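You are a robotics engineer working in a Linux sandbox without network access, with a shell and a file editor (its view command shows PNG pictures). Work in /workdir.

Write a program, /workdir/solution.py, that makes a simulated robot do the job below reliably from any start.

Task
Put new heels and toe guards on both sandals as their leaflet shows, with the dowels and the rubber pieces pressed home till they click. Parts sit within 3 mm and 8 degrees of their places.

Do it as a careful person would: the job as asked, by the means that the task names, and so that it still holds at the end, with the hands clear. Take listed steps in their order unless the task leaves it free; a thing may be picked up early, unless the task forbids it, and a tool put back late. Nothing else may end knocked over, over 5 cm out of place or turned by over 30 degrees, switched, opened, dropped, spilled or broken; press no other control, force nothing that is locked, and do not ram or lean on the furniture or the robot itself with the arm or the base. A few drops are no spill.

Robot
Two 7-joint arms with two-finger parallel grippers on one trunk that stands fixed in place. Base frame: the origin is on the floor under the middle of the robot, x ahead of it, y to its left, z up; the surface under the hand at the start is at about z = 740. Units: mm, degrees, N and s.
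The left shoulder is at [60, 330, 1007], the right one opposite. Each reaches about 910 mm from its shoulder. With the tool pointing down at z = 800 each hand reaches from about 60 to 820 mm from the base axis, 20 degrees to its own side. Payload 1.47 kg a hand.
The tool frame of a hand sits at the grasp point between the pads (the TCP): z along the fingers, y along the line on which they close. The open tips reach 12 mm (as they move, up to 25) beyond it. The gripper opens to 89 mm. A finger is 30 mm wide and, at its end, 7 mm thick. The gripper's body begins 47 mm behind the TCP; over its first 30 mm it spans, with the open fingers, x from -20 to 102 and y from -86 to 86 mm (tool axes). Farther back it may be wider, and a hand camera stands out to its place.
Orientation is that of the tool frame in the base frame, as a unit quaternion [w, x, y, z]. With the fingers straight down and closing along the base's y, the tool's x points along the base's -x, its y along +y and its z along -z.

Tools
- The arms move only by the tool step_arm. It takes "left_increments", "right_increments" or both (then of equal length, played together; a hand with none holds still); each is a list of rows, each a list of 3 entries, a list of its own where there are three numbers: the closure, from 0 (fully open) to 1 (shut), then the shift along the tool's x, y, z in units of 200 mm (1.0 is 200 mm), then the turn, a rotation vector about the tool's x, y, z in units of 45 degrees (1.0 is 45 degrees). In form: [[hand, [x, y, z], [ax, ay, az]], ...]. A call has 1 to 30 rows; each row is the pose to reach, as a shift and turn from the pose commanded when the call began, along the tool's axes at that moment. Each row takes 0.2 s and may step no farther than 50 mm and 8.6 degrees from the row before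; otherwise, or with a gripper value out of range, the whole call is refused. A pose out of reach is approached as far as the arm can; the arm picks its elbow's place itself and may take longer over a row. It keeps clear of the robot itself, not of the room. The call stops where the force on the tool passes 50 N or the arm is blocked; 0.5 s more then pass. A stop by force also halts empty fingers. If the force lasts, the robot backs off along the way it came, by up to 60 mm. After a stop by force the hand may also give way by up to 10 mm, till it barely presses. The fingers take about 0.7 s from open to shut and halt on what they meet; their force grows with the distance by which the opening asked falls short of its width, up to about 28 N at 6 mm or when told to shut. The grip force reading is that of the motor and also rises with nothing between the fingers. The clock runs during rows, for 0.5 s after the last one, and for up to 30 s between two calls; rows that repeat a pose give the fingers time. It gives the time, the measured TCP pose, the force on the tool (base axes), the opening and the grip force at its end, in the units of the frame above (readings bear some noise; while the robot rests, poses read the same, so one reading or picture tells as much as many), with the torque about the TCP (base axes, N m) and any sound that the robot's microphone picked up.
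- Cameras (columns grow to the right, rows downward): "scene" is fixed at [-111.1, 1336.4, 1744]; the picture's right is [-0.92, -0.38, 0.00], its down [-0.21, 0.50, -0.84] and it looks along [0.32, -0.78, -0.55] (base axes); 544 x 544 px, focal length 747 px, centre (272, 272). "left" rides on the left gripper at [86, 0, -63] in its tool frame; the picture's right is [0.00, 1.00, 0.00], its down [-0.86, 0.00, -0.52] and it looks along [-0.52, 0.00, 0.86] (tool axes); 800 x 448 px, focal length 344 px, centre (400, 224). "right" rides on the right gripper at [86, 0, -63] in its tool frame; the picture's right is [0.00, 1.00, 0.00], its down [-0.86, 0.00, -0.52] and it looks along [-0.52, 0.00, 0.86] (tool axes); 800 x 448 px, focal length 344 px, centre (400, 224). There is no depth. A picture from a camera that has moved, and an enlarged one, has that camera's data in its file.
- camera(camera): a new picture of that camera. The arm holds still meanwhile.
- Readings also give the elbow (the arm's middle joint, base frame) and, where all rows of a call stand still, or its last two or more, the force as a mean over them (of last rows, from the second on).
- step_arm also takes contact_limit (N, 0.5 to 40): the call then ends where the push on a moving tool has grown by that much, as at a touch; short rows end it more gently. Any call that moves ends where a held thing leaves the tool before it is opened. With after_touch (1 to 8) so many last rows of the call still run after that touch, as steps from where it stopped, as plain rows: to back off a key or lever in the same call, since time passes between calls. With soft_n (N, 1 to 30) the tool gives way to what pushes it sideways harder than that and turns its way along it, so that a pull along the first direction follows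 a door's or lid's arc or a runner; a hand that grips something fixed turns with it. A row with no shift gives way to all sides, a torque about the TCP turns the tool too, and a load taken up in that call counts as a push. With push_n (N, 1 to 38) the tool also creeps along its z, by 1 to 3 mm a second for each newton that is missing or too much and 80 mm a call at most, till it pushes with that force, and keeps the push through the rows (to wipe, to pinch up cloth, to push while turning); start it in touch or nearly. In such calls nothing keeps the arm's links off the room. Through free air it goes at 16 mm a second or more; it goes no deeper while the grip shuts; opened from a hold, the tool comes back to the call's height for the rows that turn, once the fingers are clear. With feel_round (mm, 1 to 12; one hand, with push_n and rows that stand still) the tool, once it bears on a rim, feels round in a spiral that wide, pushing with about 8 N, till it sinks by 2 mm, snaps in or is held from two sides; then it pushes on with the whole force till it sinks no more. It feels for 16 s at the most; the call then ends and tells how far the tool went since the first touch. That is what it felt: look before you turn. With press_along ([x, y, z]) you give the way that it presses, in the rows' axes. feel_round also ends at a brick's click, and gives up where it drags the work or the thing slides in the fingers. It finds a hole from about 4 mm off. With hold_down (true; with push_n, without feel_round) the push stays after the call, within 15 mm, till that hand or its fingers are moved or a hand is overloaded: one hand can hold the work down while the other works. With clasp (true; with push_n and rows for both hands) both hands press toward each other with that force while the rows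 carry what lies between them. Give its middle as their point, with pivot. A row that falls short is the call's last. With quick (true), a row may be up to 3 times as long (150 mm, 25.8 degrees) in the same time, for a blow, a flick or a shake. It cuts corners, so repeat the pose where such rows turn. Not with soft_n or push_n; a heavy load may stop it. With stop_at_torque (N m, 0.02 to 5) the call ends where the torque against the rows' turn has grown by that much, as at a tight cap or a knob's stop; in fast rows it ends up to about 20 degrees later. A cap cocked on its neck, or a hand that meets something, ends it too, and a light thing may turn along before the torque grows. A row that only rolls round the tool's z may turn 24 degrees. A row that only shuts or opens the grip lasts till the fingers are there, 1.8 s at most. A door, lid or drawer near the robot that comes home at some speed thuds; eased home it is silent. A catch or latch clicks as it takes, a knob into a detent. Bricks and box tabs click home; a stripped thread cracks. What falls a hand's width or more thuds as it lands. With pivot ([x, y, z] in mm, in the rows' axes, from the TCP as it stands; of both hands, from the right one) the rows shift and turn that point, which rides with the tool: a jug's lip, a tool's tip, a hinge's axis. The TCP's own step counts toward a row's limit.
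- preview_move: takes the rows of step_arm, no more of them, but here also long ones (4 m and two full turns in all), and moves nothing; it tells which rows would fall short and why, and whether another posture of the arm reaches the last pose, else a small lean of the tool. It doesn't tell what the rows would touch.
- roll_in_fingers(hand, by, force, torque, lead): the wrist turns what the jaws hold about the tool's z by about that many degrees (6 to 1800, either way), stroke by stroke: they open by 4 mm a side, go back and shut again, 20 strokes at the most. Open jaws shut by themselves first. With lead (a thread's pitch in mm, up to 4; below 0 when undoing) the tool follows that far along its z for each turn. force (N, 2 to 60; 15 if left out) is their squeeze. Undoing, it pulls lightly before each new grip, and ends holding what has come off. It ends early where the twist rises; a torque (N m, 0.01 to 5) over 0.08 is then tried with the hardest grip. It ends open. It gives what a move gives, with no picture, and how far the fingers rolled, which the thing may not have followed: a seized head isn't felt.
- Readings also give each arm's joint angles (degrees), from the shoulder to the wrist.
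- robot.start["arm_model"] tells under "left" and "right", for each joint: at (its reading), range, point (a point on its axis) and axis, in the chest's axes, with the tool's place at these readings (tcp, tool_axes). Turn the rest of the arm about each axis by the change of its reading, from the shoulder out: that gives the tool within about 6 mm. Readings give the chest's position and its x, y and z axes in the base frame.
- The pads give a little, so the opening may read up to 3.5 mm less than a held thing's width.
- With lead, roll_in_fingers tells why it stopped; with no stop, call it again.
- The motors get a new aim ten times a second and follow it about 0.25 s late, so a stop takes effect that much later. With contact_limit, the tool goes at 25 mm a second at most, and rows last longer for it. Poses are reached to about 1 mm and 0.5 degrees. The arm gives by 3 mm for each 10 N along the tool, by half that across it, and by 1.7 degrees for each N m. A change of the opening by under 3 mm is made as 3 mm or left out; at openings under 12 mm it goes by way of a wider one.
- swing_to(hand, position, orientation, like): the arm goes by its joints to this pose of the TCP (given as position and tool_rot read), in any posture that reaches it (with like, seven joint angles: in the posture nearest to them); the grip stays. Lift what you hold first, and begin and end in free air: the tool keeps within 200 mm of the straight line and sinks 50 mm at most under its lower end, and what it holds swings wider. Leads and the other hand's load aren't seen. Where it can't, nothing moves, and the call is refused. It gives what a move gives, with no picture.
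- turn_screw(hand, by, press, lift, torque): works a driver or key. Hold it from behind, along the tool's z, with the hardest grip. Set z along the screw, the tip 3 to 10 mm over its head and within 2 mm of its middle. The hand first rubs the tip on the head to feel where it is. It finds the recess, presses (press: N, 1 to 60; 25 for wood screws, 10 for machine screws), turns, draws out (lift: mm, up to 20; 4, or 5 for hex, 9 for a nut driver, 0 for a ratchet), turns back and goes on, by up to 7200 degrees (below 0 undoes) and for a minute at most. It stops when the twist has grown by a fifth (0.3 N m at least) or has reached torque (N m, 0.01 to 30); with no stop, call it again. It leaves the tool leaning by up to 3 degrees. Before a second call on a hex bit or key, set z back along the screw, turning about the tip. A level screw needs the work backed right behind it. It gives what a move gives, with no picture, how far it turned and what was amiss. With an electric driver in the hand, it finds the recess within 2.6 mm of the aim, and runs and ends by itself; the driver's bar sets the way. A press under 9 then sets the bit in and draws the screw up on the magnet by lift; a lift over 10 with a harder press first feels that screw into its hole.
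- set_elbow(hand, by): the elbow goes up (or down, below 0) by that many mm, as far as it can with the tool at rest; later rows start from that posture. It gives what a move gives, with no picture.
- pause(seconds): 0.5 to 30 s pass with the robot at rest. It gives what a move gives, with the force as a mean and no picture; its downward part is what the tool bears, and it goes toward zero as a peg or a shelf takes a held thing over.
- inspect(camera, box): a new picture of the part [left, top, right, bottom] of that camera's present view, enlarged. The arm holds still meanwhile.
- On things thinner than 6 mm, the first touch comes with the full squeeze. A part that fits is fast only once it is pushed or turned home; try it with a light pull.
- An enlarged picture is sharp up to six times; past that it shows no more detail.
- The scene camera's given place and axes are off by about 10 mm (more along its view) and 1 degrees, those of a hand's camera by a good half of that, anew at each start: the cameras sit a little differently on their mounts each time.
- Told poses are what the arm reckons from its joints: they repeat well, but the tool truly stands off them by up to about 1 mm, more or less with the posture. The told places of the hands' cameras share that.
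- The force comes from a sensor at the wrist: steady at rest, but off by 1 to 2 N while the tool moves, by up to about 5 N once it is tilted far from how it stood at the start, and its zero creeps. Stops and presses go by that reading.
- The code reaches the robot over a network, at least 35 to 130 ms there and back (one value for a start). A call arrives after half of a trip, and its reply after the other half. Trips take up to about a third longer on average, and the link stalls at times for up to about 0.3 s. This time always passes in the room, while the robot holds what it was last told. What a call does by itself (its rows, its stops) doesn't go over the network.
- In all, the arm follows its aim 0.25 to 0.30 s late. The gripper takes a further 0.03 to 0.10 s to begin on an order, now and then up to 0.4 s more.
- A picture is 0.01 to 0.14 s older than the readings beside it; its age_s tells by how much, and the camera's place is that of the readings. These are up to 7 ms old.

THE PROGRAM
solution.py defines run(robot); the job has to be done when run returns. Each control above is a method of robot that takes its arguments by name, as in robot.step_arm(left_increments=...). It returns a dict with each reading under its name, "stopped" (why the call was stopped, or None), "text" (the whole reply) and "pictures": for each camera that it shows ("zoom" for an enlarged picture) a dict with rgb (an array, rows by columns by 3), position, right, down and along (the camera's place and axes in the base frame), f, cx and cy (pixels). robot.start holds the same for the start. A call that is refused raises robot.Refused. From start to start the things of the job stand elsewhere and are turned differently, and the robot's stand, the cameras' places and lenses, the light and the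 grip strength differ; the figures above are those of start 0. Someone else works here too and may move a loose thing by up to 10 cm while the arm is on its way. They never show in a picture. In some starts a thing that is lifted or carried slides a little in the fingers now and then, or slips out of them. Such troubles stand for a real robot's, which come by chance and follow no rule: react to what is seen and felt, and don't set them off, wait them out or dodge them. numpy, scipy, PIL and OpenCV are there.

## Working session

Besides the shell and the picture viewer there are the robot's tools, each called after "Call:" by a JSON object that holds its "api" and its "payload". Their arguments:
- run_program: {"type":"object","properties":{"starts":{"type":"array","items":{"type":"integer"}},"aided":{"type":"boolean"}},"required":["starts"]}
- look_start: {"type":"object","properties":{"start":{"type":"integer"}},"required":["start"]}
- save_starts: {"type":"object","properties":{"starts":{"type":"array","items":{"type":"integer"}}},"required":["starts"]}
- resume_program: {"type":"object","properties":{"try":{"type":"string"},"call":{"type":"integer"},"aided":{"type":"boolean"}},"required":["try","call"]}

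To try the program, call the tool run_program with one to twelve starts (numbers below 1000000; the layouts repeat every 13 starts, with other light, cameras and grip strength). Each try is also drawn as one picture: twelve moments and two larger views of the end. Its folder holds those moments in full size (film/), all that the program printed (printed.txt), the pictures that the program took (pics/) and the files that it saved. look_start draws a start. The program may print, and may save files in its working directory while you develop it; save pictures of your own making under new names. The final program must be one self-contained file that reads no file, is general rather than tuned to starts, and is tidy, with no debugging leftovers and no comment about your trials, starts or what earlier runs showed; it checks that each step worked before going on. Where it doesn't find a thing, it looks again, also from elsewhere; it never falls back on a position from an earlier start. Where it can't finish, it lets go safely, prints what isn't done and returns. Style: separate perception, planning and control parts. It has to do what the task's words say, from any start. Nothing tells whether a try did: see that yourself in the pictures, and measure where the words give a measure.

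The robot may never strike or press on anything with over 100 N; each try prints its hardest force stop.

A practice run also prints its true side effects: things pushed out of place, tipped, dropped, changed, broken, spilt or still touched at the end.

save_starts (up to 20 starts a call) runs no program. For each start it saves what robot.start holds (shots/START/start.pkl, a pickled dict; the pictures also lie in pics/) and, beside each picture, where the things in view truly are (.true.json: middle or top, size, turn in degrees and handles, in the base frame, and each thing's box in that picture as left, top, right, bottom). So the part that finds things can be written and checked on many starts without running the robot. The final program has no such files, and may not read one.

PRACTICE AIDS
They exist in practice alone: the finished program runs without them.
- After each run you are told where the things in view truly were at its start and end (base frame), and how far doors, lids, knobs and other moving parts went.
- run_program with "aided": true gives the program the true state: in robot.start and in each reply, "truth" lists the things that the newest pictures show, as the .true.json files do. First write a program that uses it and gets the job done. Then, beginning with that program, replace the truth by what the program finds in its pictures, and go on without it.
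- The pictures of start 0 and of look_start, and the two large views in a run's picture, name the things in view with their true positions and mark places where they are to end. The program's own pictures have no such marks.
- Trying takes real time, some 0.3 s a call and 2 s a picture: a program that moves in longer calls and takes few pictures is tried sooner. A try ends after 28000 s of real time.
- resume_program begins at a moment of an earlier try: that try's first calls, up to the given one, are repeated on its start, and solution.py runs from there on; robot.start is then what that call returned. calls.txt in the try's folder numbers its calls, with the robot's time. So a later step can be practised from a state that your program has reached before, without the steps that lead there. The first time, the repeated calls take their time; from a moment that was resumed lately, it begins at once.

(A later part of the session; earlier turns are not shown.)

View /workdir/pics/leaf.png

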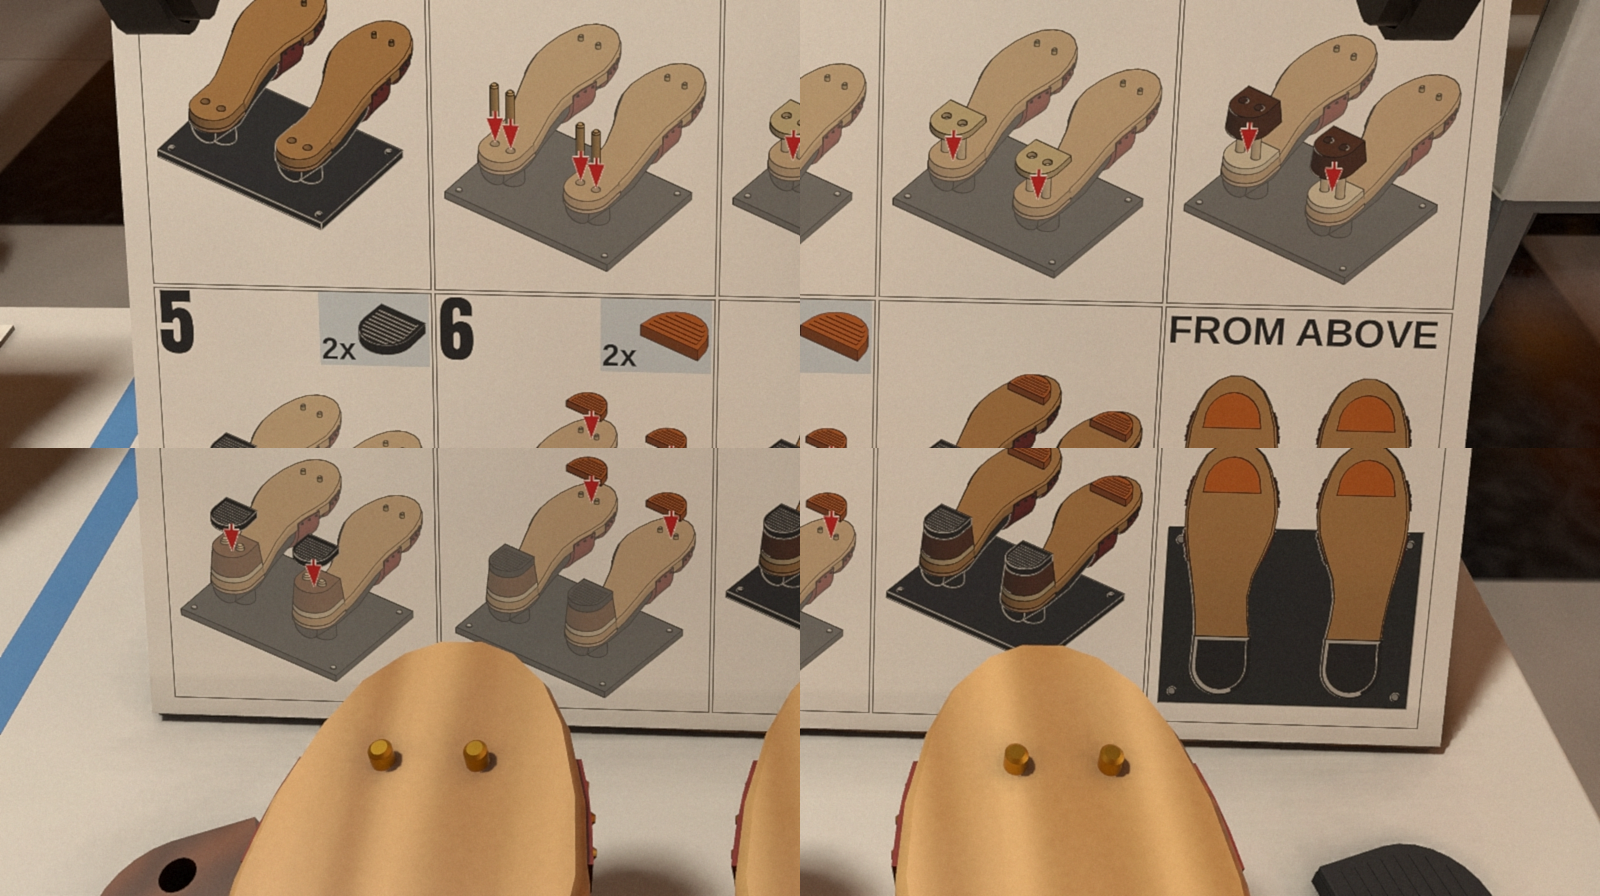

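View /workdir/runs/002_start0/pics/003_right.png

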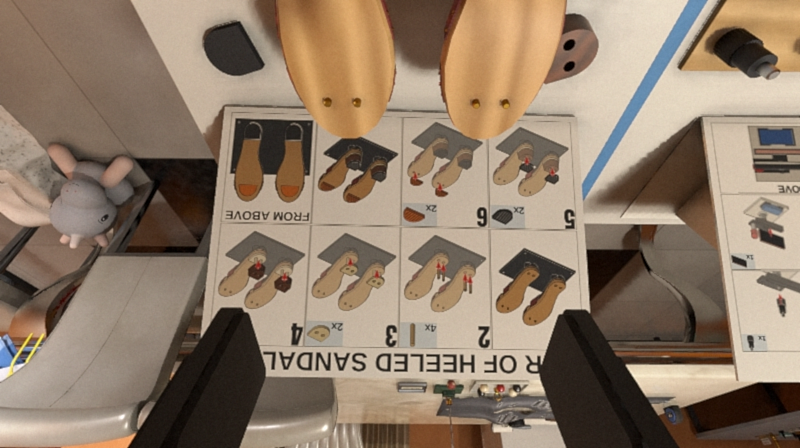

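```bash
cd /workdir; cat > dev.py <<'E'
import numpy as np, cv2, os, pickle
from scipy.spatial.transform import Rotation as Rot
def qR(q): return Rot.from_quat([q[1],q[2],q[3],q[0]]).as_matrix()
DOWN=np.diag([-1.,1,-1])
def Rz(a): return Rot.from_euler('z',a,degrees=True).as_matrix()
def Ry(a): return Rot.from_euler('y',a,degrees=True).as_matrix()
def Rx(a): return Rot.from_euler('x',a,degrees=True).as_matrix()
class A:
    def __init__(s,robot): s.r=robot; s.s=robot.start; s.log=[]; s.g={'left':0,'right':0}
    def show(s,h):
        r=s.s
        extra={k:v for k,v in r.items() if k not in('text','truth','pictures') and not k.startswith(('left','right','chest'))}
        print(h,r[h+'_position'],r[h+'_tool_rot'],'F',r[h+'_wrist_force'],'T',r[h+'_wrist_torque'],'w',r[h+'_grip_width'],r[h+'_gripper_force'],'j',r[h+'_joint angles'],extra)
    def go(s,h,p,R=None,g=None,step=35,hold=2,**k):
        if g is None: g=s.g[h]
        s.g[h]=g
        p0=np.array(s.s[h+'_position']);R0=qR(s.s[h+'_tool_rot'])
        if R is None: R=R0
        d=R0.T@(np.array(p)-p0); w=Rot.from_matrix(R0.T@R).as_rotvec(degrees=True)
        n=int(max(1,np.ceil(np.linalg.norm(d)/step),np.ceil(np.linalg.norm(w)/8)))
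        rows=[[g,list(d*(i/n)/200),list(w*(i/n)/45)] for i in range(1,n+1)]
        rows+=[rows[-1]]*hold
        s.s=s.r.step_arm(**{h+'_increments':rows[:30]},**k)
        s.show(h)
    def pic(s,h,pts=(),size=134):
        p=s.r.camera(camera=h)['pictures'][h]
        s.log.append((h,dict(s.s,truth=None),p))
        for X in pts:
            d=np.array(X)-p['position']; u=p['cx']+p['f']*d@p['right']/(d@p['along']); v=p['cy']+p['f']*d@p['down']/(d@p['along'])
            w=size;hh=size*.56
            u=np.clip(u,w/2,800-w/2); v=np.clip(v,hh/2,448-hh/2)
            z=s.r.inspect(camera=h,box=[int(u-w/2),int(v-hh/2),int(u+w/2),int(v+hh/2)])['pictures']['zoom']
            s.log.append((h,dict(s.s,truth=None),z))
    def save(s): pickle.dump(s.log,open('log.pkl','wb'))
E
cat > t3.py <<'E'
import json,numpy as np
def ray(c,u,v):
    d=np.array(c['along'])+np.array(c['right'])*(u-c['cx'])/c['f']+np.array(c['down'])*(v-c['cy'])/c['f']; return np.array(c['position']),d/np.linalg.norm(d)
def tri(rs):
    A=sum(np.eye(3)-np.outer(d,d) for p,d in rs); b=sum((np.eye(3)-np.outer(d,d))@p for p,d in rs); return np.linalg.solve(A,b)
L=json.load(open('start0/pics/000_left.json'));R=json.load(open('start0/pics/000_right.json'))
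for a,b in (((147,146),(462,47)),((168,146),(492,48)),((259,146),(624,49)),((280,146),(654,49)),((178,293),(448,266)),((197,293),(476,266)),((277,293),(581,267)),((296,293),(608,267))):
    print(tri([ray(L,*a),ray(R,*b)]).round(1))
E
python3 t3.py
```

```text
[378.  -81.9 825.9]
[378.5 -59.9 825.2]
[379.1  37.2 823.9]
[379.2  59.6 823.3]
[548.6 -84.2 866.4]
[547.6 -59.9 867.6]
[552.5  35.7 862.6]
[552.1  59.5 863. ]
```

```bash
cd /workdir; cat > solution.py <<'E'
import sys; sys.path.insert(0,'/workdir')
from dev import *
def run(robot):
    a=A(robot)
    a.go('right',[400,-330,1050],DOWN)
    H=np.array([379,48,824.]); T=np.array([552,48,863.])
    a.go('left',[379,48,1000],DOWN); a.pic('left',[H,T])
    a.go('left',[379,48,900],DOWN); a.pic('left',[H],268)
    a.go('left',[379,48,920],Rz(60)@DOWN); a.pic('left',[H],200)
    a.go('left',[379,48,920],Rz(-60)@DOWN); a.pic('left',[H],200)
    a.go('left',[379,48,940],Rz(-90)@DOWN); a.pic('left',[H],200)
    a.go('left',[470,48,960],Ry(30)@DOWN); a.pic('left',[H,T],200)
    a.go('left',[552,48,920],DOWN); a.pic('left',[T],200)
    a.go('left',[540,48,940],Rz(60)@DOWN); a.pic('left',[T],200)
    a.go('left',[540,48,940],Rz(-60)@DOWN); a.pic('left',[T],200)
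    a.go('left',[456,200,940],DOWN); 
    a.go('left',[456,190,860],DOWN); a.pic('left',[[456,162,770],[375,205,744]],200)
    a.go('left',[280,60,940],DOWN); 
    a.go('left',[280,60,880],DOWN); a.pic('left',[[287,84,790],[274,41,790]],200)
    a.go('left',[400,280,1000],DOWN); 
    a.go('left',[470,230,900],Rz(-90)@Ry(-30)@DOWN); a.pic('left',[H,T],300)
    a.go('left',[400,280,1050],DOWN); 
    a.go('right',[420,-220,950],DOWN)
    a.go('right',[420,-220,850],DOWN); a.pic('right',[[377,-165,750],[467,-194,750]],200)
    a.save()
E
```

```text
(no output)
```

Call:
{"api": "run_program", "payload": {"starts": [0]}}

```text
start 0: the program ran to its end; ended at 50 s after 51 calls; force stops 0; side effects: none; picture: runs/003_start0/film.png
truly, at the start (base frame, mm): heel lift middle [288.0, 224.0, 744.0], turned -175.0 degrees; heel block middle [456.0, 162.0, 755.0], turned 76.0 degrees; heel lift middle [375.0, 205.0, 744.0], turned -89.0 degrees; heel block middle [554.0, 141.0, 755.0], turned -158.0 degrees; dowel middle [287.0, 84.0, 773.0], turned -107.0 degrees; dowel middle [274.0, 41.0, 773.0], turned -107.0 degrees; heel tip middle [467.0, -194.0, 745.0], turned 81.0 degrees; toe guard middle [254.0, -150.0, 745.0], turned -116.0 degrees; dowel middle [261.0, -3.0, 773.0], turned -107.0 degrees; dowel middle [248.0, -46.0, 773.0], turned -107.0 degrees; heel tip middle [565.0, -199.0, 745.0], turned 15.0 degrees; toe guard middle [377.0, -165.0, 745.0], turned -108.0 degrees; sandal leaflet middle [730.0, -22.0, 873.0], turned -91.0 degrees; dowel block middle [267.0, 19.0, 751.0], turned -107.0 degrees; phone middle [410.0, 350.0, 779.0], turned -90.0 degrees; foam cover middle [480.0, 315.0, 766.0], turned -90.0 degrees
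truly, at the end (base frame, mm): heel lift middle [288.0, 224.0, 744.0], turned -175.0 degrees; heel block middle [456.0, 162.0, 755.0], turned 76.0 degrees; heel lift middle [375.0, 205.0, 744.0], turned -89.0 degrees; heel block middle [554.0, 141.0, 755.0], turned -158.0 degrees; dowel middle [287.0, 84.0, 773.0], turned -107.0 degrees; dowel middle [274.0, 41.0, 773.0], turned -107.0 degrees; heel tip middle [467.0, -194.0, 745.0], turned 81.0 degrees; toe guard middle [254.0, -150.0, 745.0], turned -116.0 degrees; dowel middle [261.0, -3.0, 773.0], turned -107.0 degrees; dowel middle [248.0, -46.0, 773.0], turned -107.0 degrees; heel tip middle [565.0, -199.0, 745.0], turned 15.0 degrees; toe guard middle [377.0, -165.0, 745.0], turned -108.0 degrees; phone middle [410.0, 350.0, 779.0], turned -90.0 degrees; foam cover middle [480.0, 315.0, 766.0], turned -90.0 degrees; microphone middle [480.0, 395.0, 786.0], turned -90.0 degrees; dowel block middle [267.0, 19.0, 751.0], turned -107.0 degrees
stopped': None, 'clock': 15.6}
left [469.3, 47.6, 960.8] [-0.254, 0.001, 0.967, 0.0] F [0.1, -0.1, -0.4] T [0.0, 0.05, -0.01] w 88.8 0.2 j [161.7, -76.2, -78.1, 76.4, -50.3, 116.6, -108.9] {'stopped': None, 'clock': 19.3}
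left [551.7, 47.8, 919.4] [-0.002, 0.0, 1.0, 0.0] F [-0.3, -0.1, -0.2] T [0.01, -0.05, -0.01] w 88.8 0.0 j [154.3, -74.8, -80.2, 92.0, -74.1, 98.9, -111.1] {'stopped': None, 'clock': 21.4}
left [540.3, 48.2, 939.3] [-0.001, -0.499, 0.867, 0.001] F [0.2, 0.2, -0.4] T [-0.04, 0.03, -0.02] w 88.8 0.1 j [152.9, -69.4, -81.4, 93.3, -68.8, 96.9, -51.0] {'stopped': None, 'clock': 24.2}
left [539.9, 47.7, 940.6] [0.001, 0.499, 0.867, -0.002] F [0.2, 0.1, 0.0] T [-0.03, 0.03, 0.0] w 88.8 0.0 j [154.7, -77.5, -74.6, 92.9, -76.2, 104.2, -168.8] {'stopped': None, 'clock': 28.5}
left [456.1, 200.7, 940.5] [0.0, 0.001, 1.0, 0.0] F [0.1, 0.3, 0.1] T [-0.04, 0.01, 0.0] w 88.8 0.1 j [120.3, -79.5, -66.3, 123.9, -67.6, 103.0, -111.1] {'stopped': None, 'clock': 31.3}
left [456.3, 190.0, 859.3] [0.0, 0.001, 1.0, 0.0] F [0.3, 0.3, -0.1] T [-0.03, 0.04, 0.0] w 88.8 0.0 j [120.0, -84.6, -76.3, 129.4, -77.1, 97.1, -109.2] {'stopped': None, 'clock': 32.9}
left [279.8, 59.6, 939.6] [0.002, 0.0, 1.0, 0.001] F [0.0, 0.1, 0.1] T [-0.01, 0.0, 0.01] w 88.8 0.2 j [138.8, -74.1, -62.1, 137.3, -58.9, 96.2, -78.3] {'stopped': None, 'clock': 35.6}
left [280.0, 59.9, 879.9] [0.002, 0.0, 1.0, 0.001] F [-0.1, 0.2, 0.1] T [-0.03, -0.02, -0.01] w 88.8 0.2 j [137.6, -76.7, -70.6, 142.6, -66.8, 91.0, -77.4] {'stopped': None, 'clock': 37.3}
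left [400.4, 280.5, 999.4] [-0.002, -0.003, 1.0, 0.0] F [0.2, -0.2, -0.3] T [0.02, 0.02, 0.01] w 88.8 0.1 j [108.5, -85.1, -51.6, 129.0, -59.5, 115.3, -113.4] {'stopped': None, 'clock': 40.2}
left [445.6, 244.5, 934.2] [0.127, 0.482, 0.857, -0.132] F [0.3, 0.3, -0.2] T [-0.06, 0.03, -0.03] w 88.8 0.1 j [110.5, -115.8, -56.0, 136.0, -79.7, 111.0, -175.5] {'stopped': None, 'clock': 42.6}
left [400.0, 279.3, 1050.2] [0.002, 0.001, 1.0, 0.004] F [0.2, -0.3, 0.0] T [0.02, 0.03, 0.0] w 88.8 0.0 j [108.6, -76.6, -48.0, 122.1, -53.6, 115.7, -115.8] {'stopped': None, 'clock': 45.5}
right [420.2, -220.2, 950.1] [0.001, 0.0, 1.0, 0.0] F [-0.2, -0.2, 0.5] T [0.02, -0.02, 0.0] w 88.8 0.1 j [40.5, -18.2, -21.9, 137.0, -7.7, 60.1, -156.5] {'stopped': None, 'clock': 47.6}
right [419.4, -220.2, 850.6] [-0.002, 0.0, 1.0, -0.001] F [-0.2, -0.2, 0.4] T [0.02, -0.02, -0.01] w 88.8 0.1 j [40.9, -7.6, -24.0, 145.7, -4.7, 41.6, -159.4] {'stopped': None, 'clock': 49.2}
```

```bash
cd /workdir; cut -c1-200 runs/003_start0/printed.txt | head -8; cat > sheet.py <<'E'
import sys,cv2,numpy as np
def sheet(ims,out,cols=3,w=600,labels=None):
    ts=[]
    for i,im in enumerate(ims):
        h=int(w*.56)
        s=min(w/im.shape[1],h/im.shape[0])
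        t=np.zeros((h,w,3),np.uint8); r=cv2.resize(im,None,fx=s,fy=s,interpolation=cv2.INTER_AREA); t[:r.shape[0],:r.shape[1]]=r[:h,:w]
        cv2.putText(t,str(labels[i] if labels else i),(4,16),0,.55,(0,255,0),2); ts.append(t)
    while len(ts)%cols: ts.append(np.zeros_like(ts[0]))
    cv2.imwrite(out,np.vstack([np.hstack(ts[i:i+cols]) for i in range(0,len(ts),cols)]))
if __name__=='__main__':
    fs=sys.argv[4:]
    sheet([cv2.imread(f) for f in fs],sys.argv[1],int(sys.argv[2]),int(sys.argv[3]),[f.split('/')[-1][:-4] for f in fs])
E
python3 sheet.py pics/s.png 3 640 runs/003_start0/pics/*zoom.png; ls runs/003_start0/pics/*.png | xargs -n1 basename | tr '\n' ' '
```

```text
right [399.3, -329.9, 1049.6] [0.001, 0.0, 1.0, 0.0] F [-0.2, -0.3, 0.1] T [0.04, -0.02, 0.0] w 88.8 0.0 j [34.1, -31.3, -26.4, 128.9, -13.6, 79.9, -166.4] {'stopped': None, 'clock': 2.2}
left [378.8, 47.9, 1000.6] [0.0, 0.0, 1.0, 0.0] F [0.4, 0.3, -0.1] T [-0.05, 0.05, 0.0] w 88.8 0.1 j [74.2, -11.2, -30.4, 121.7, -6.0, 68.2, -133.5] {'stopped': None, 'clock': 4.4}
left [379.4, 48.0, 899.8] [0.0, 0.0, 1.0, 0.0] F [0.3, 0.0, -0.2] T [-0.02, 0.04, 0.0] w 88.8 0.1 j [72.9, -3.9, -31.1, 132.5, -2.5, 50.9, -136.6] {'stopped': None, 'clock': 6.3}
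left [378.7, 47.9, 919.5] [0.001, -0.499, 0.866, 0.0] F [-0.1, 0.4, -0.2] T [-0.05, -0.02, 0.0] w 88.8 0.1 j [68.0, -5.8, -25.9, 130.9, -3.2, 54.2, -76.0] {'stopped': None, 'clock': 9.2}
left [379.7, 47.8, 920.4] [0.0, 0.498, 0.867, -0.003] F [0.0, -0.3, -0.2] T [0.04, -0.01, -0.01] w 88.8 0.2 j [124.1, -26.5, -76.7, 129.2, -29.5, 60.7, -175.5] {'stopped': None, 'clock': 13.5}
left [378.8, 48.2, 940.2] [-0.003, 0.707, 0.707, 0.0] F [0.0, 0.0, -0.1] T [-0.02, 0.0, -0.01] w 88.8 0.0 j [149.9, -89.0, -62.7, 121.3, -73.8, 112.7, -175.3] {'stopped': None, 'clock': 15.6}
left [469.3, 47.6, 960.8] [-0.254, 0.001, 0.967, 0.0] F [0.1, -0.1, -0.4] T [0.0, 0.05, -0.01] w 88.8 0.2 j [161.7, -76.2, -78.1, 76.4, -50.3, 116.6, -108.9] {'stopped': None, 'clock': 19.3}
left [551.7, 47.8, 919.4] [-0.002, 0.0, 1.0, 0.0] F [-0.3, -0.1, -0.2] T [0.01, -0.05, -0.01] w 88.8 0.0 j [154.3, -74.8, -80.2, 92.0, -74.1, 98.9, -111.1] {'stopped': None, 'clock': 21.4}
000_left.png 000_right.png 000_scene.png 003_left.png 004_zoom.png 005_zoom.png 008_left.png 009_zoom.png 011_left.png 012_zoom.png 015_left.png 016_zoom.png 018_left.png 019_zoom.png 022_left.png 023_zoom.png 024_zoom.png 026_left.png 027_zoom.png 029_left.png 031_zoom.png 033_left.png 034_zoom.png 038_left.png 039_zoom.png 040_zoom.png 044_left.png 045_zoom.png 046_zoom.png 050_left.png 051_zoom.png 052_zoom.png 057_right.png 058_zoom.png 059_zoom.png 
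```

View /workdir/pics/s.png

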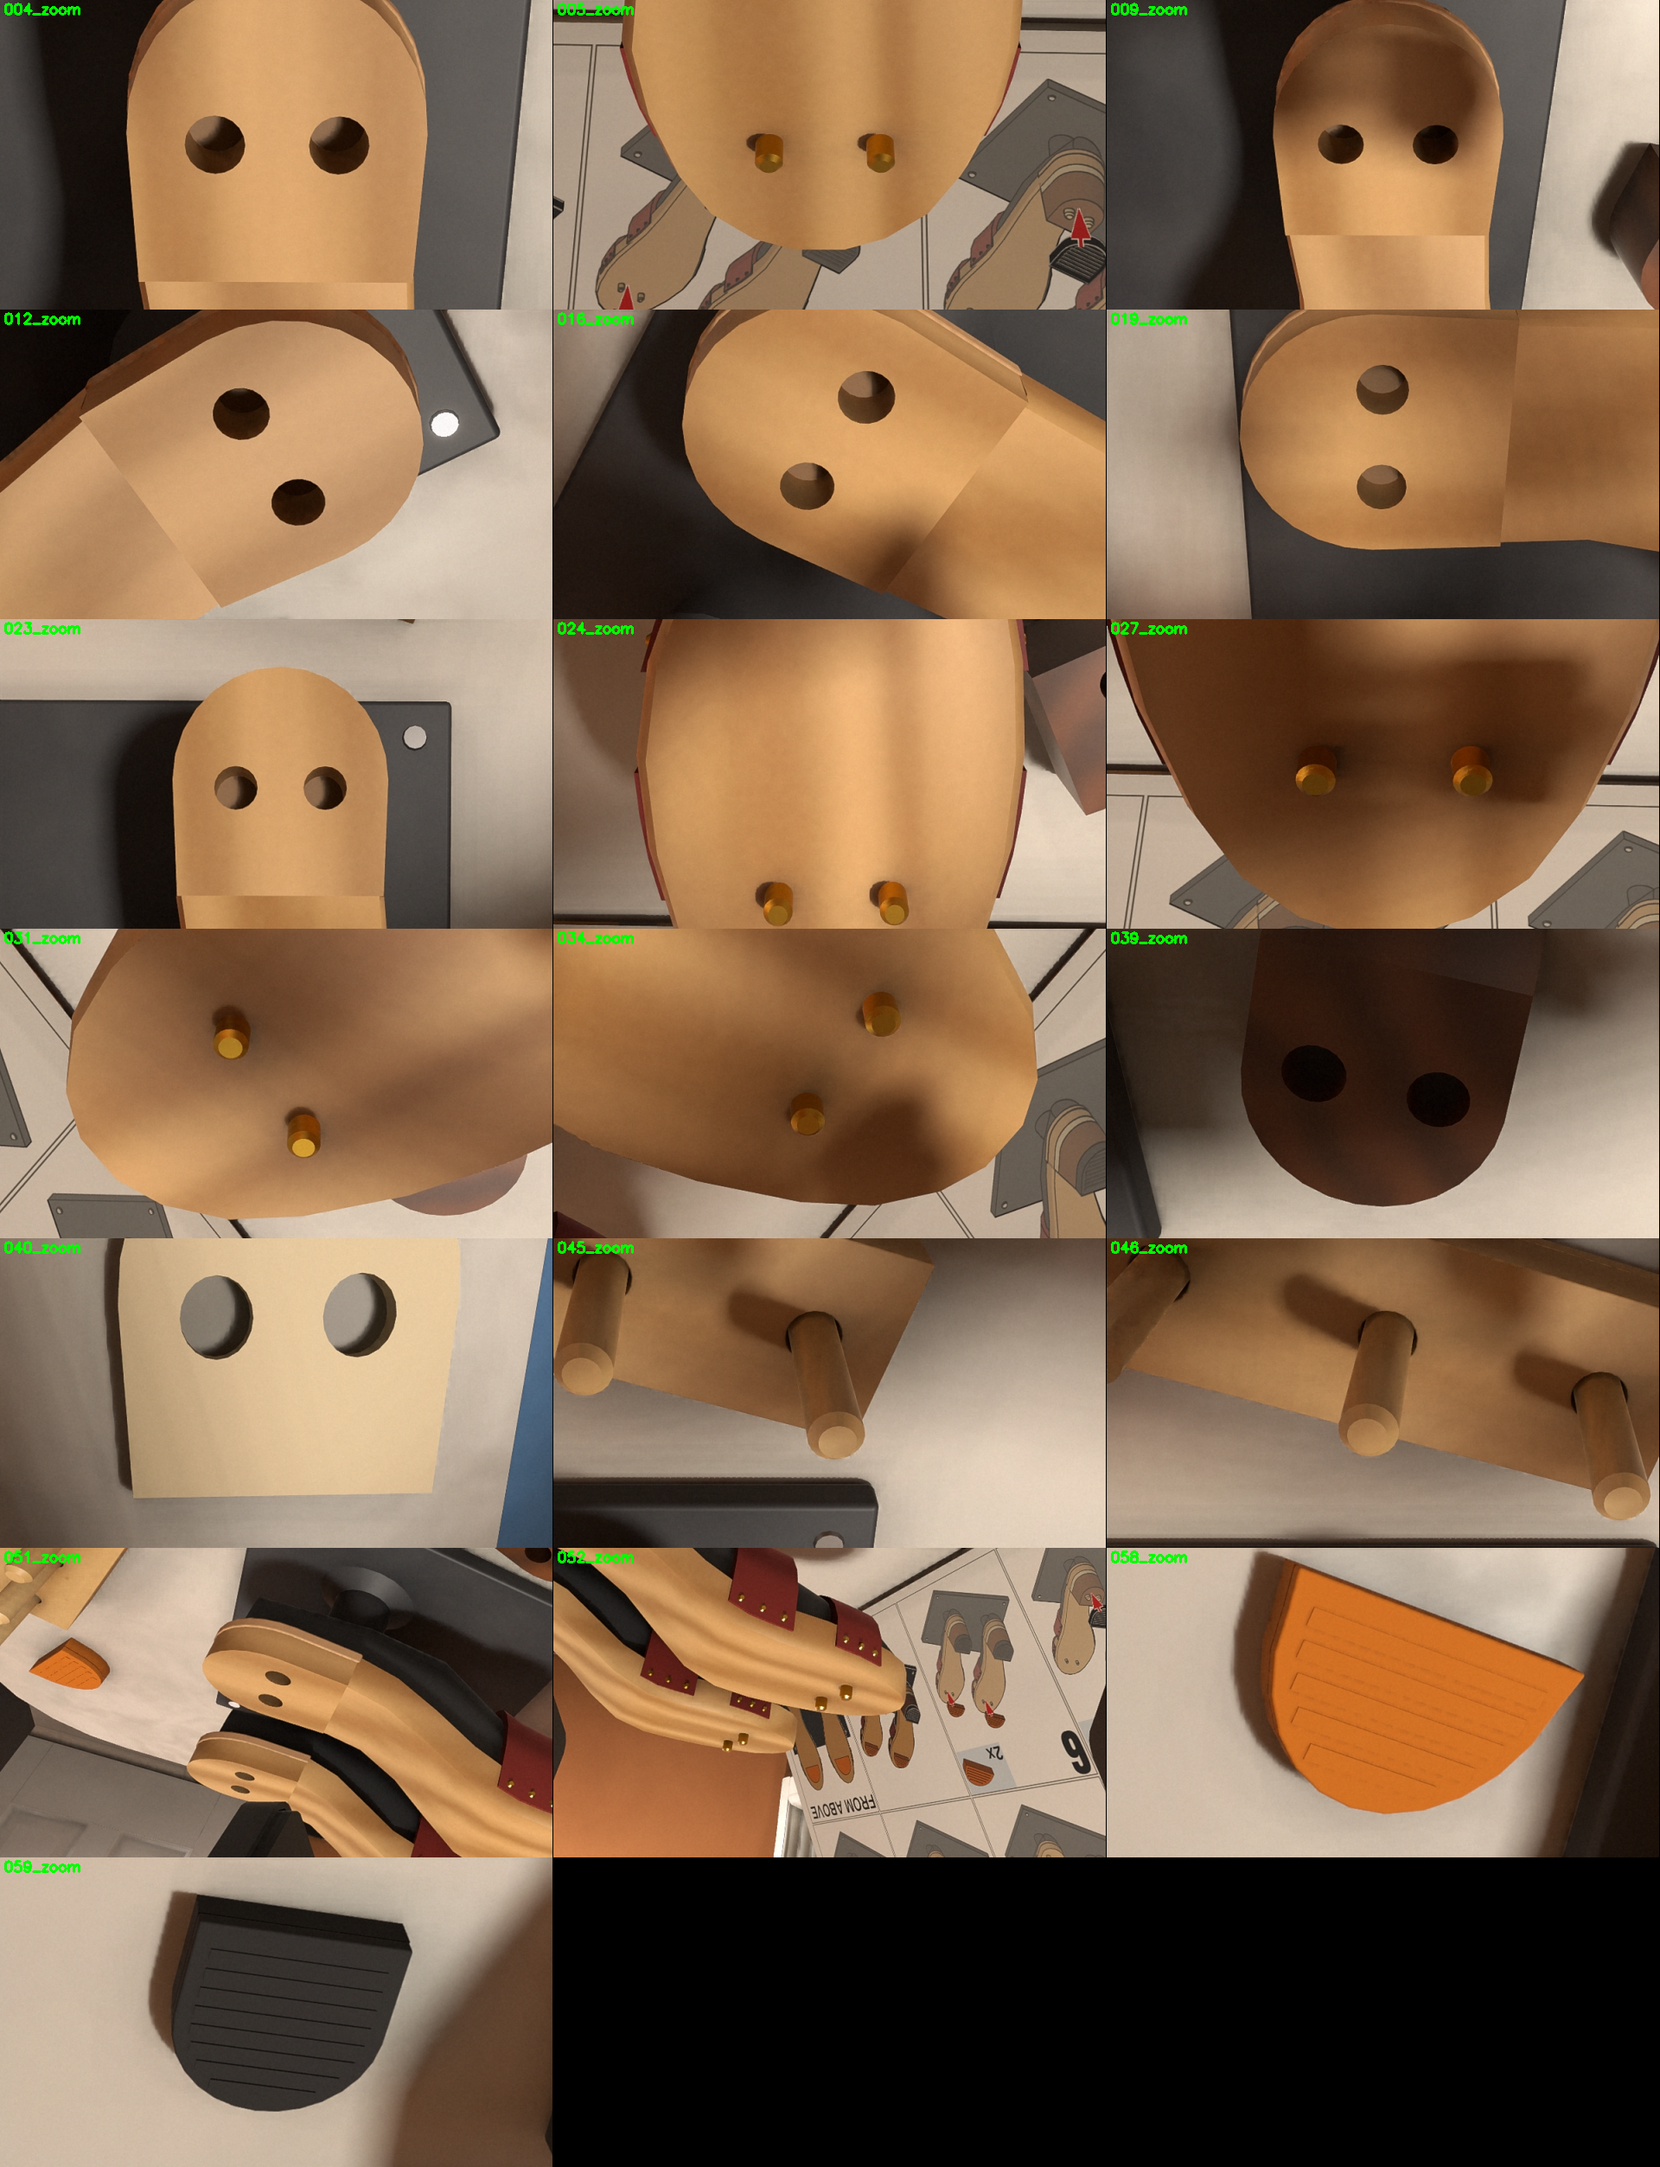

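```bash
cd /workdir; cat > vis.py <<'E'
import numpy as np, cv2, pickle
from scipy.spatial.transform import Rotation as Rot
from scipy.optimize import least_squares
from scipy import ndimage as ndi
class Cam:
    def __init__(s,p,c=np.zeros(6)):
        s.rgb=p['rgb']; s.f=p['f']; s.cx=p['cx']; s.cy=p['cy']
        R=np.array([p['right'],p['down'],p['along']],float).T
        u,_,vt=np.linalg.svd(R); R=u@vt
        s.p=np.array(p['position'])+R@c[:3]; s.R=R@Rot.from_rotvec(c[3:],degrees=True).as_matrix()
    def proj(s,X):
        d=(np.asarray(X)-s.p)@s.R
        return np.stack([s.cx+s.f*d[...,0]/d[...,2]-.5,s.cy+s.f*d[...,1]/d[...,2]-.5],-1)
    def back(s,uv,z):
        uv=np.asarray(uv,float)
        d=np.stack([(uv[...,0]+.5-s.cx)/s.f,(uv[...,1]+.5-s.cy)/s.f,np.ones(uv.shape[:-1])],-1)@s.R.T
        return s.p+d*((z-s.p[2])/d[...,2])[...,None]
    def rect(s,c,z,half,res,yaw=0):
        g=np.arange(-half,half+1e-6,res); a,b=np.meshgrid(g,g)
        ca,sa=np.cos(np.radians(yaw)),np.sin(np.radians(yaw))
        X=np.stack([c[0]+a*ca+b*sa,c[1]+a*sa-b*ca,np.full(a.shape,z)],-1)
        uv=s.proj(X).astype(np.float32)
        return cv2.remap(s.rgb,uv[...,0],uv[...,1],cv2.INTER_LINEAR),X
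def circle(cam,c,z,r,search=9):
    res=.1
    im,X=cam.rect(c,z,search+r+2,res)
    L=ndi.gaussian_filter(np.log(im.astype(np.float32).sum(2)+20),2)
    gy,gx=np.gradient(L); m=np.hypot(gx,gy)+0.01; gx=gx/m; gy=gy/m
    n=int(r/res+6); yy,xx=np.mgrid[-n:n+1,-n:n+1]; rr=np.hypot(xx,yy)+1e-9; w=np.exp(-.5*((rr-r/res)/2.5)**2)
    S=cv2.filter2D(gx,-1,(w*xx/rr).astype(np.float32))+cv2.filter2D(gy,-1,(w*yy/rr).astype(np.float32))
    S[:n]=S[-n:]=0;S[:,:n]=S[:,-n:]=0
    i,j=np.unravel_index(S.argmax(),S.shape); c0=X[i,j]
    th=np.linspace(0,2*np.pi,72,endpoint=False); t=np.arange(-1,1.01,.04)
    d=np.stack([np.cos(th),np.sin(th),0*th],-1)
    P=c0+d[:,None]*(r+t)[None,:,None]; uv=cam.proj(P)
    v=ndi.map_coordinates(cam.rgb.astype(np.float32).sum(2),[uv[...,1],uv[...,0]],order=1)
    g=ndi.gaussian_filter1d(v,2,axis=1,order=1); k=g.argmax(1)
    return uv[np.arange(72),k]
E
cat > t4.py <<'E'
from vis import *
log=pickle.load(open('runs/003_start0/log.pkl','rb'))
Z=[p for h,s,p in log if p['f']>400]
obs=[]
for k in (0,2,3,4,5,6):
    cam=Cam(Z[k])
    for j,y in enumerate((37,59.5)):
        e=circle(cam,[379,y],824,5.3); obs.append((k,j,e))
        P=cam.back(e,824); print(k,j,P.mean(0).round(1),np.linalg.norm(P-P.mean(0),axis=1).mean().round(2))
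def res(x,per=False):
    out=[]
    for k,j,e in obs:
        P=Cam(Z[k],x[:6]).back(e,x[10]); 
        out.append(np.linalg.norm(P[:,:2]-x[6+2*j:8+2*j],axis=1)-x[11])
        if per: print(k,j,(P.mean(0)[:2]-x[6+2*j:8+2*j]).round(2),np.median(out[-1]).round(2))
    return np.concatenate(out+[x[:3]/5*.3,x[3:6]/.6*.3])
r=least_squares(res,[0]*6+[379,37,379,59,824,5.3],loss='soft_l1',f_scale=.2)
print(r.x.round(2),np.median(abs(r.fun))); res(r.x,True)
np.save('calL.npy',r.x[:6])
E
python3 t4.py
```

```text
0 0 [377.1  37.2 824. ] 5.26
0 1 [377.3  59.  824. ] 5.25
2 0 [376.2  38.1 824. ] 5.18
2 1 [376.3  59.6 824. ] 5.19
3 0 [379.4  35.7 824. ] 5.21
3 1 [379.6  57.3 824. ] 5.2
4 0 [377.1  41.9 824. ] 5.23
4 1 [377.2  63.6 824. ] 5.22
5 0 [378.6  43.2 824. ] 5.24
5 1 [378.8  64.9 824. ] 5.24
6 0 [382.1  37.8 824. ] 5.25
6 1 [382.2  59.6 824. ] 5.24
[-3.6100e+00 -8.9000e-01  7.5600e+00  1.9000e-01  1.7500e+00 -2.0500e+00
  3.8060e+02  3.9430e+01  3.7978e+02  6.1370e+01  8.1456e+02  5.2900e+00] 0.08233917112044953
0 0 [ 0.03 -0.1 ] 0.01
0 1 [ 0.05 -0.07] 0.01
2 0 [-0.03 -0.11] -0.04
2 1 [-0.03 -0.18] -0.01
3 0 [-0.14  0.16] -0.01
3 1 [-0.13  0.13] -0.01
4 0 [ 0.03 -0.1 ] -0.0
4 1 [-0.   -0.11] 0.01
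5 0 [0.09 0.25] 0.01
5 1 [0.09 0.25] 0.04
6 0 [0.01 0.02] -0.0
6 1 [0.01 0.06] 0.01
```

```bash
cd /workdir; cat > t4.py <<'E'
from vis import *
np.set_printoptions(suppress=True,linewidth=150)
log=pickle.load(open('runs/003_start0/log.pkl','rb'))
s0=pickle.load(open('shots/0/start.pkl','rb'))
Z=[p for h,s,p in log if h=='left']+[s0['pictures']['left']]
obs=[]
Y=(-82,-60,37.5,59.5)
for k,p in enumerate(Z):
    cam=Cam(p)
    for j,y in enumerate(Y):
        u,v=cam.proj([378.5,y,824])
        m=12*cam.f/np.linalg.norm(cam.p-[378.5,y,824])
        if not(m<u<800-m and m<v<448-m): continue
        e=circle(cam,[378.5,y],824,5.25,7); 
        P=cam.back(e,824); rr=np.linalg.norm(P-P.mean(0),axis=1)
        if rr.std()<.3: obs.append((k,j,e))
def res(x,per=False):
    out=[]
    for k,j,e in obs:
        P=Cam(Z[k],x[:6]).back(e,x[14]); 
        out.append(np.linalg.norm(P[:,:2]-x[6+2*j:8+2*j],axis=1)-x[15])
        if per: print(k,j,int(Z[k]['f']),(P.mean(0)[:2]-x[6+2*j:8+2*j]).round(2),np.median(out[-1]).round(2))
    return np.concatenate(out+[x[:3]/5*.3,x[3:6]/.6*.3])
r=least_squares(res,[0]*6+[379,Y[0],379,Y[1],379,Y[2],379,Y[3],824,5.3],loss='soft_l1',f_scale=.2)
print(r.x.round(2),np.median(abs(r.fun))); res(r.x,True)
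np.save('calL.npy',r.x[:6])
E
python3 t4.py
```

```text
[ -0.35  -1.16   7.82   0.15   0.58  -0.14 380.05 -80.37 380.05 -58.4  380.23  39.41 380.25  61.38 814.48   5.22] 0.14182891690028265
0 0 344 [-0.06 -0.19] -0.04
0 1 344 [-0.01 -0.24] 0.0
0 2 344 [-0.01 -0.3 ] 0.03
0 3 344 [ 0.07 -0.34] -0.03
1 2 2054 [ 0.07 -0.19] 0.08
1 3 2054 [ 0.07 -0.25] 0.1
3 0 344 [-0.15  0.06] 0.01
3 1 344 [-0.1   0.04] -0.02
3 2 344 [-0.15 -0.19] -0.05
3 3 344 [-0.09 -0.25] -0.04
4 2 1027 [-0.06 -0.17] 0.05
4 3 1027 [-0.07 -0.25] 0.05
5 2 344 [-0.16  0.03] -0.07
5 3 344 [-0.07 -0.03] -0.08
6 2 1376 [-0.11  0.04] 0.05
6 3 1376 [-0.08 -0.04] 0.04
7 0 344 [-0.05  0.1 ] -0.07
7 1 344 [0.07 0.09] -0.07
7 2 344 [ 0.01 -0.04] -0.02
7 3 344 [ 0.01 -0.09] 0.0
8 2 1376 [-0.05 -0.05] 0.06
8 3 1376 [-0.01 -0.11] 0.06
9 0 344 [0.05 0.14] -0.04
9 1 344 [0.04 0.18] -0.12
9 2 344 [-0.02  0.19] -0.02
9 3 344 [-0.01  0.15] 0.02
10 2 1376 [0.05 0.21] 0.07
10 3 1376 [0.01 0.22] 0.08
11 0 344 [0.03 0.23] -0.01
11 1 344 [0.03 0.23] -0.05
11 2 344 [-0.09  0.28] 0.03
11 3 344 [-0.04  0.26] 0.02
12 2 1376 [-0.    0.19] 0.06
12 3 1376 [0.03 0.18] 0.07
16 3 344 [0.29 0.98] 0.14
18 0 344 [ 0.16 -0.32] -0.03
18 1 344 [ 0.2  -0.22] 0.01
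18 2 344 [ 0.29 -0.  ] -0.01
23 2 344 [0.68 0.16] 0.04
23 3 344 [0.63 0.16] -0.0
29 1 344 [-0.16 -0.12] -0.15
29 3 344 [-0.25  0.12] -0.06
```

```bash
cd /workdir; cat > solution.py <<'E'
import sys; sys.path.insert(0,'/workdir')
from dev import *
def G(w): return 1-w/88.8
def run(robot):
    a=A(robot)
    a.go('right',[400,-330,1050],DOWN)
    a.go('left',[300,150,900],DOWN,1)
    a.go('left',[300,150,780],DOWN,1)
    a.go('left',[300,150,755],DOWN,1,step=2,contact_limit=3); print(a.s['text'])
    a.go('left',[300,150,860],DOWN,G(30))
    a.go('left',[287,84,860],DOWN,G(30),hold=4)
    a.pic('left',[[287,84,790]],200)
    a.go('left',[287,84,806],DOWN,G(30),contact_limit=5)
    a.go('left',[287,84,806],DOWN,1,hold=5)
    a.pic('left',[[287,84,790]],200)
    a.go('left',[287,84,920],DOWN,1)
    a.go('left',[380.25,61.4,920],Rz(90)@DOWN,1)
    a.go('left',[380.25,61.4,890],Rz(90)@DOWN,1)
    a.pic('left',[[380.25,61.4,845]],300)
    a.go('left',[380.25,61.4,880],Rz(90)@DOWN,1)
    a.go('left',[380.25,61.4,855],Rz(90)@DOWN,1,step=2,contact_limit=4); print(a.s['text'])
    a.pic('left',[[380.25,61.4,835]],300)
    a.go('left',a.s['left_position'],None,1,hold=15,push_n=20); print(a.s['text'])
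    a.go('left',a.s['left_position'],None,1,hold=15,push_n=32); print(a.s['text'])
    a.pic('left',[[380.25,61.4,835]],300)
    a.go('left',a.s['left_position'],None,G(25),hold=4)
    a.go('left',[380.25,61.4,950],Rz(90)@DOWN)
    a.pic('left',[[380.25,61.4,835]],300)
    a.go('left',[400,100,1000],DOWN,G(60))
    a.go('right',[400,-200,1000],Rz(-90)@DOWN)
    a.go('right',[400,-200,1050],Rx(55)@Rz(-90)@DOWN)
    a.pic('right')
    a.go('right',[400,-200,1050],Rz(-90)@DOWN)
    a.go('right',[400,-200,1050],Rz(90)@Ry(-30)@Rz(-180)@DOWN)
    a.pic('right')
    a.save()
E
```

```text
(no output)
```

Call:
{"api": "run_program", "payload": {"starts": [0]}}

```text
start 0: the program ran to its end; ended at 54 s after 36 calls; force stops 0; side effects: none; picture: runs/004_start0/film.png
truly, at the start (base frame, mm): heel lift middle [288.0, 224.0, 744.0], turned -175.0 degrees; heel block middle [456.0, 162.0, 755.0], turned 76.0 degrees; heel lift middle [375.0, 205.0, 744.0], turned -89.0 degrees; heel block middle [554.0, 141.0, 755.0], turned -158.0 degrees; dowel middle [287.0, 84.0, 773.0], turned -107.0 degrees; dowel middle [274.0, 41.0, 773.0], turned -107.0 degrees; heel tip middle [467.0, -194.0, 745.0], turned 81.0 degrees; toe guard middle [254.0, -150.0, 745.0], turned -116.0 degrees; dowel middle [261.0, -3.0, 773.0], turned -107.0 degrees; dowel middle [248.0, -46.0, 773.0], turned -107.0 degrees; heel tip middle [565.0, -199.0, 745.0], turned 15.0 degrees; toe guard middle [377.0, -165.0, 745.0], turned -108.0 degrees; sandal leaflet middle [730.0, -22.0, 873.0], turned -91.0 degrees; dowel block middle [267.0, 19.0, 751.0], turned -107.0 degrees; phone middle [410.0, 350.0, 779.0], turned -90.0 degrees; foam cover middle [480.0, 315.0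, 766.0], turned -90.0 degrees
truly, at the end (base frame, mm): heel lift middle [241.0, 287.0, 744.0], turned 180.0 degrees; heel block middle [456.0, 162.0, 755.0], turned 76.0 degrees; heel lift middle [375.0, 205.0, 744.0], turned -89.0 degrees; heel block middle [554.0, 141.0, 755.0], turned -158.0 degrees; dowel middle [380.0, 60.0, 831.0], turned -15.0 degrees; dowel middle [274.0, 41.0, 773.0], turned -107.0 degrees; heel tip middle [467.0, -194.0, 745.0], turned 81.0 degrees; toe guard middle [254.0, -150.0, 745.0], turned -116.0 degrees; dowel middle [261.0, -2.0, 773.0], turned -107.0 degrees; dowel middle [248.0, -45.0, 773.0], turned -107.0 degrees; heel tip middle [565.0, -199.0, 745.0], turned 15.0 degrees; toe guard middle [377.0, -165.0, 745.0], turned -108.0 degrees; dowel block middle [268.0, 20.0, 751.0], turned -107.0 degrees; foam cover middle [480.0, 315.0, 766.0], turned -90.0 degrees; phone middle [410.0, 350.0, 779.0], turned -90.0 degrees; upper pole middle [550.0, 305.0, 781.0], turned -90.0 degrees
2, -0.1, 1007.0]
chest axes: [[1.0, 0.0, 0.0004], [0.0, 1.0, 0.0], [-0.0004, 0.0, 1.0]]
heard: snap
left [380.3, 56.8, 840.2] [-0.002, -0.706, 0.708, -0.002] F [-11.3, 3.3, 30.7] T [0.31, 0.4, 0.06] w 9.5 27.5 j [60.2, 2.4, -19.9, 137.5, 1.7, 40.1, -51.2] {'stopped': None, 'clock': 35.3}
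clock: 35.3
left_position: [380.3, 56.8, 840.2]
left_tool_rot: [-0.002, -0.706, 0.708, -0.002]
left_wrist_force: [-11.3, 3.3, 30.7]
left_mean force: [-10.03, 2.37, 26.88]
left_wrist_torque: [0.31, 0.4, 0.06]
left_grip_width: 9.5
left_gripper_force: 27.5
left_joint angles: [60.2, 2.4, -19.9, 137.5, 1.7, 40.1, -51.2]
left_elbow: [106.1, 286.1, 1298.0]
right_position: [398.7, -329.9, 1049.8]
right_tool_rot: [0.001, 0.0, 1.0, 0.0]
right_wrist_force: [-0.1, -0.1, 0.3]
right_mean force: [-0.15, -0.18, 0.32]
right_wrist_torque: [0.01, -0.02, 0.0]
right_grip_width: 88.8
right_gripper_force: 0.2
right_joint angles: [34.1, -31.3, -26.4, 128.9, -13.6, 79.9, -166.4]
right_elbow: [-20.1, -411.9, 1281.9]
left joints allow a turn about the tool's z of: [120.0, -230.0]
chest position: [-0.5, -0.1, 1006.9]
chest axes: [[1.0, 0.0, 0.0007], [0.0, 1.0, 0.0], [-0.0007, 0.0, 1.0]]
left [380.1, 56.8, 840.6] [-0.002, -0.706, 0.708, -0.002] F [0.3, -0.2, 0.0] T [0.02, 0.04, 0.0] w 25.5 0.0 j [60.1, 2.2, -19.7, 137.6, 1.6, 40.2, -51.0] {'stopped': None, 'clock': 38.2}
left [380.5, 64.9, 934.6] [0.0, 0.709, -0.705, -0.001] F [0.1, 0.2, -0.1] T [-0.04, 0.01, 0.0] w 25.5 0.0 j [58.7, -8.4, -18.5, 131.1, -3.1, 57.0, -47.7] {'stopped': None, 'clock': 40.0}
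left [399.9, 99.9, 1000.0] [0.001, 0.0, 1.0, 0.002] F [0.3, -0.1, -0.2] T [0.0, 0.03, -0.01] w 60.5 0.0 j [65.9, -14.3, -28.9, 124.5, -7.6, 68.3, -139.5] {'stopped': None, 'clock': 43.6}
right [399.7, -200.0, 1000.4] [-0.002, 0.708, 0.707, -0.002] F [-0.2, -0.1, 0.4] T [0.01, -0.03, 0.0] w 88.8 0.0 j [23.3, -21.5, -2.1, 132.7, -0.7, 69.1, -68.4] {'stopped': None, 'clock': 47.0}
right [400.3, -199.8, 1049.9] [-0.326, 0.627, 0.627, 0.328] F [-0.9, -0.8, 0.3] T [0.02, -0.08, -0.11] w 88.8 0.0 j [30.2, -29.1, -34.2, 140.3, 42.1, 70.7, -107.2] {'stopped': None, 'clock': 49.4}
right [399.9, -200.5, 1049.7] [0.001, 0.706, 0.708, 0.001] F [-0.4, -0.1, 0.4] T [0.0, -0.05, 0.0] w 88.8 0.1 j [23.3, -22.6, -2.0, 125.6, -0.8, 76.9, -68.5] {'stopped': None, 'clock': 52.0}
right [399.5, -199.9, 1050.2] [-0.182, 0.682, 0.684, 0.183] F [-0.4, -0.5, 0.4] T [0.04, -0.05, -0.03] w 88.8 0.1 j [25.5, -28.9, -18.1, 134.5, 22.3, 69.5, -88.2] {'stopped': None, 'clock': 53.8}
```

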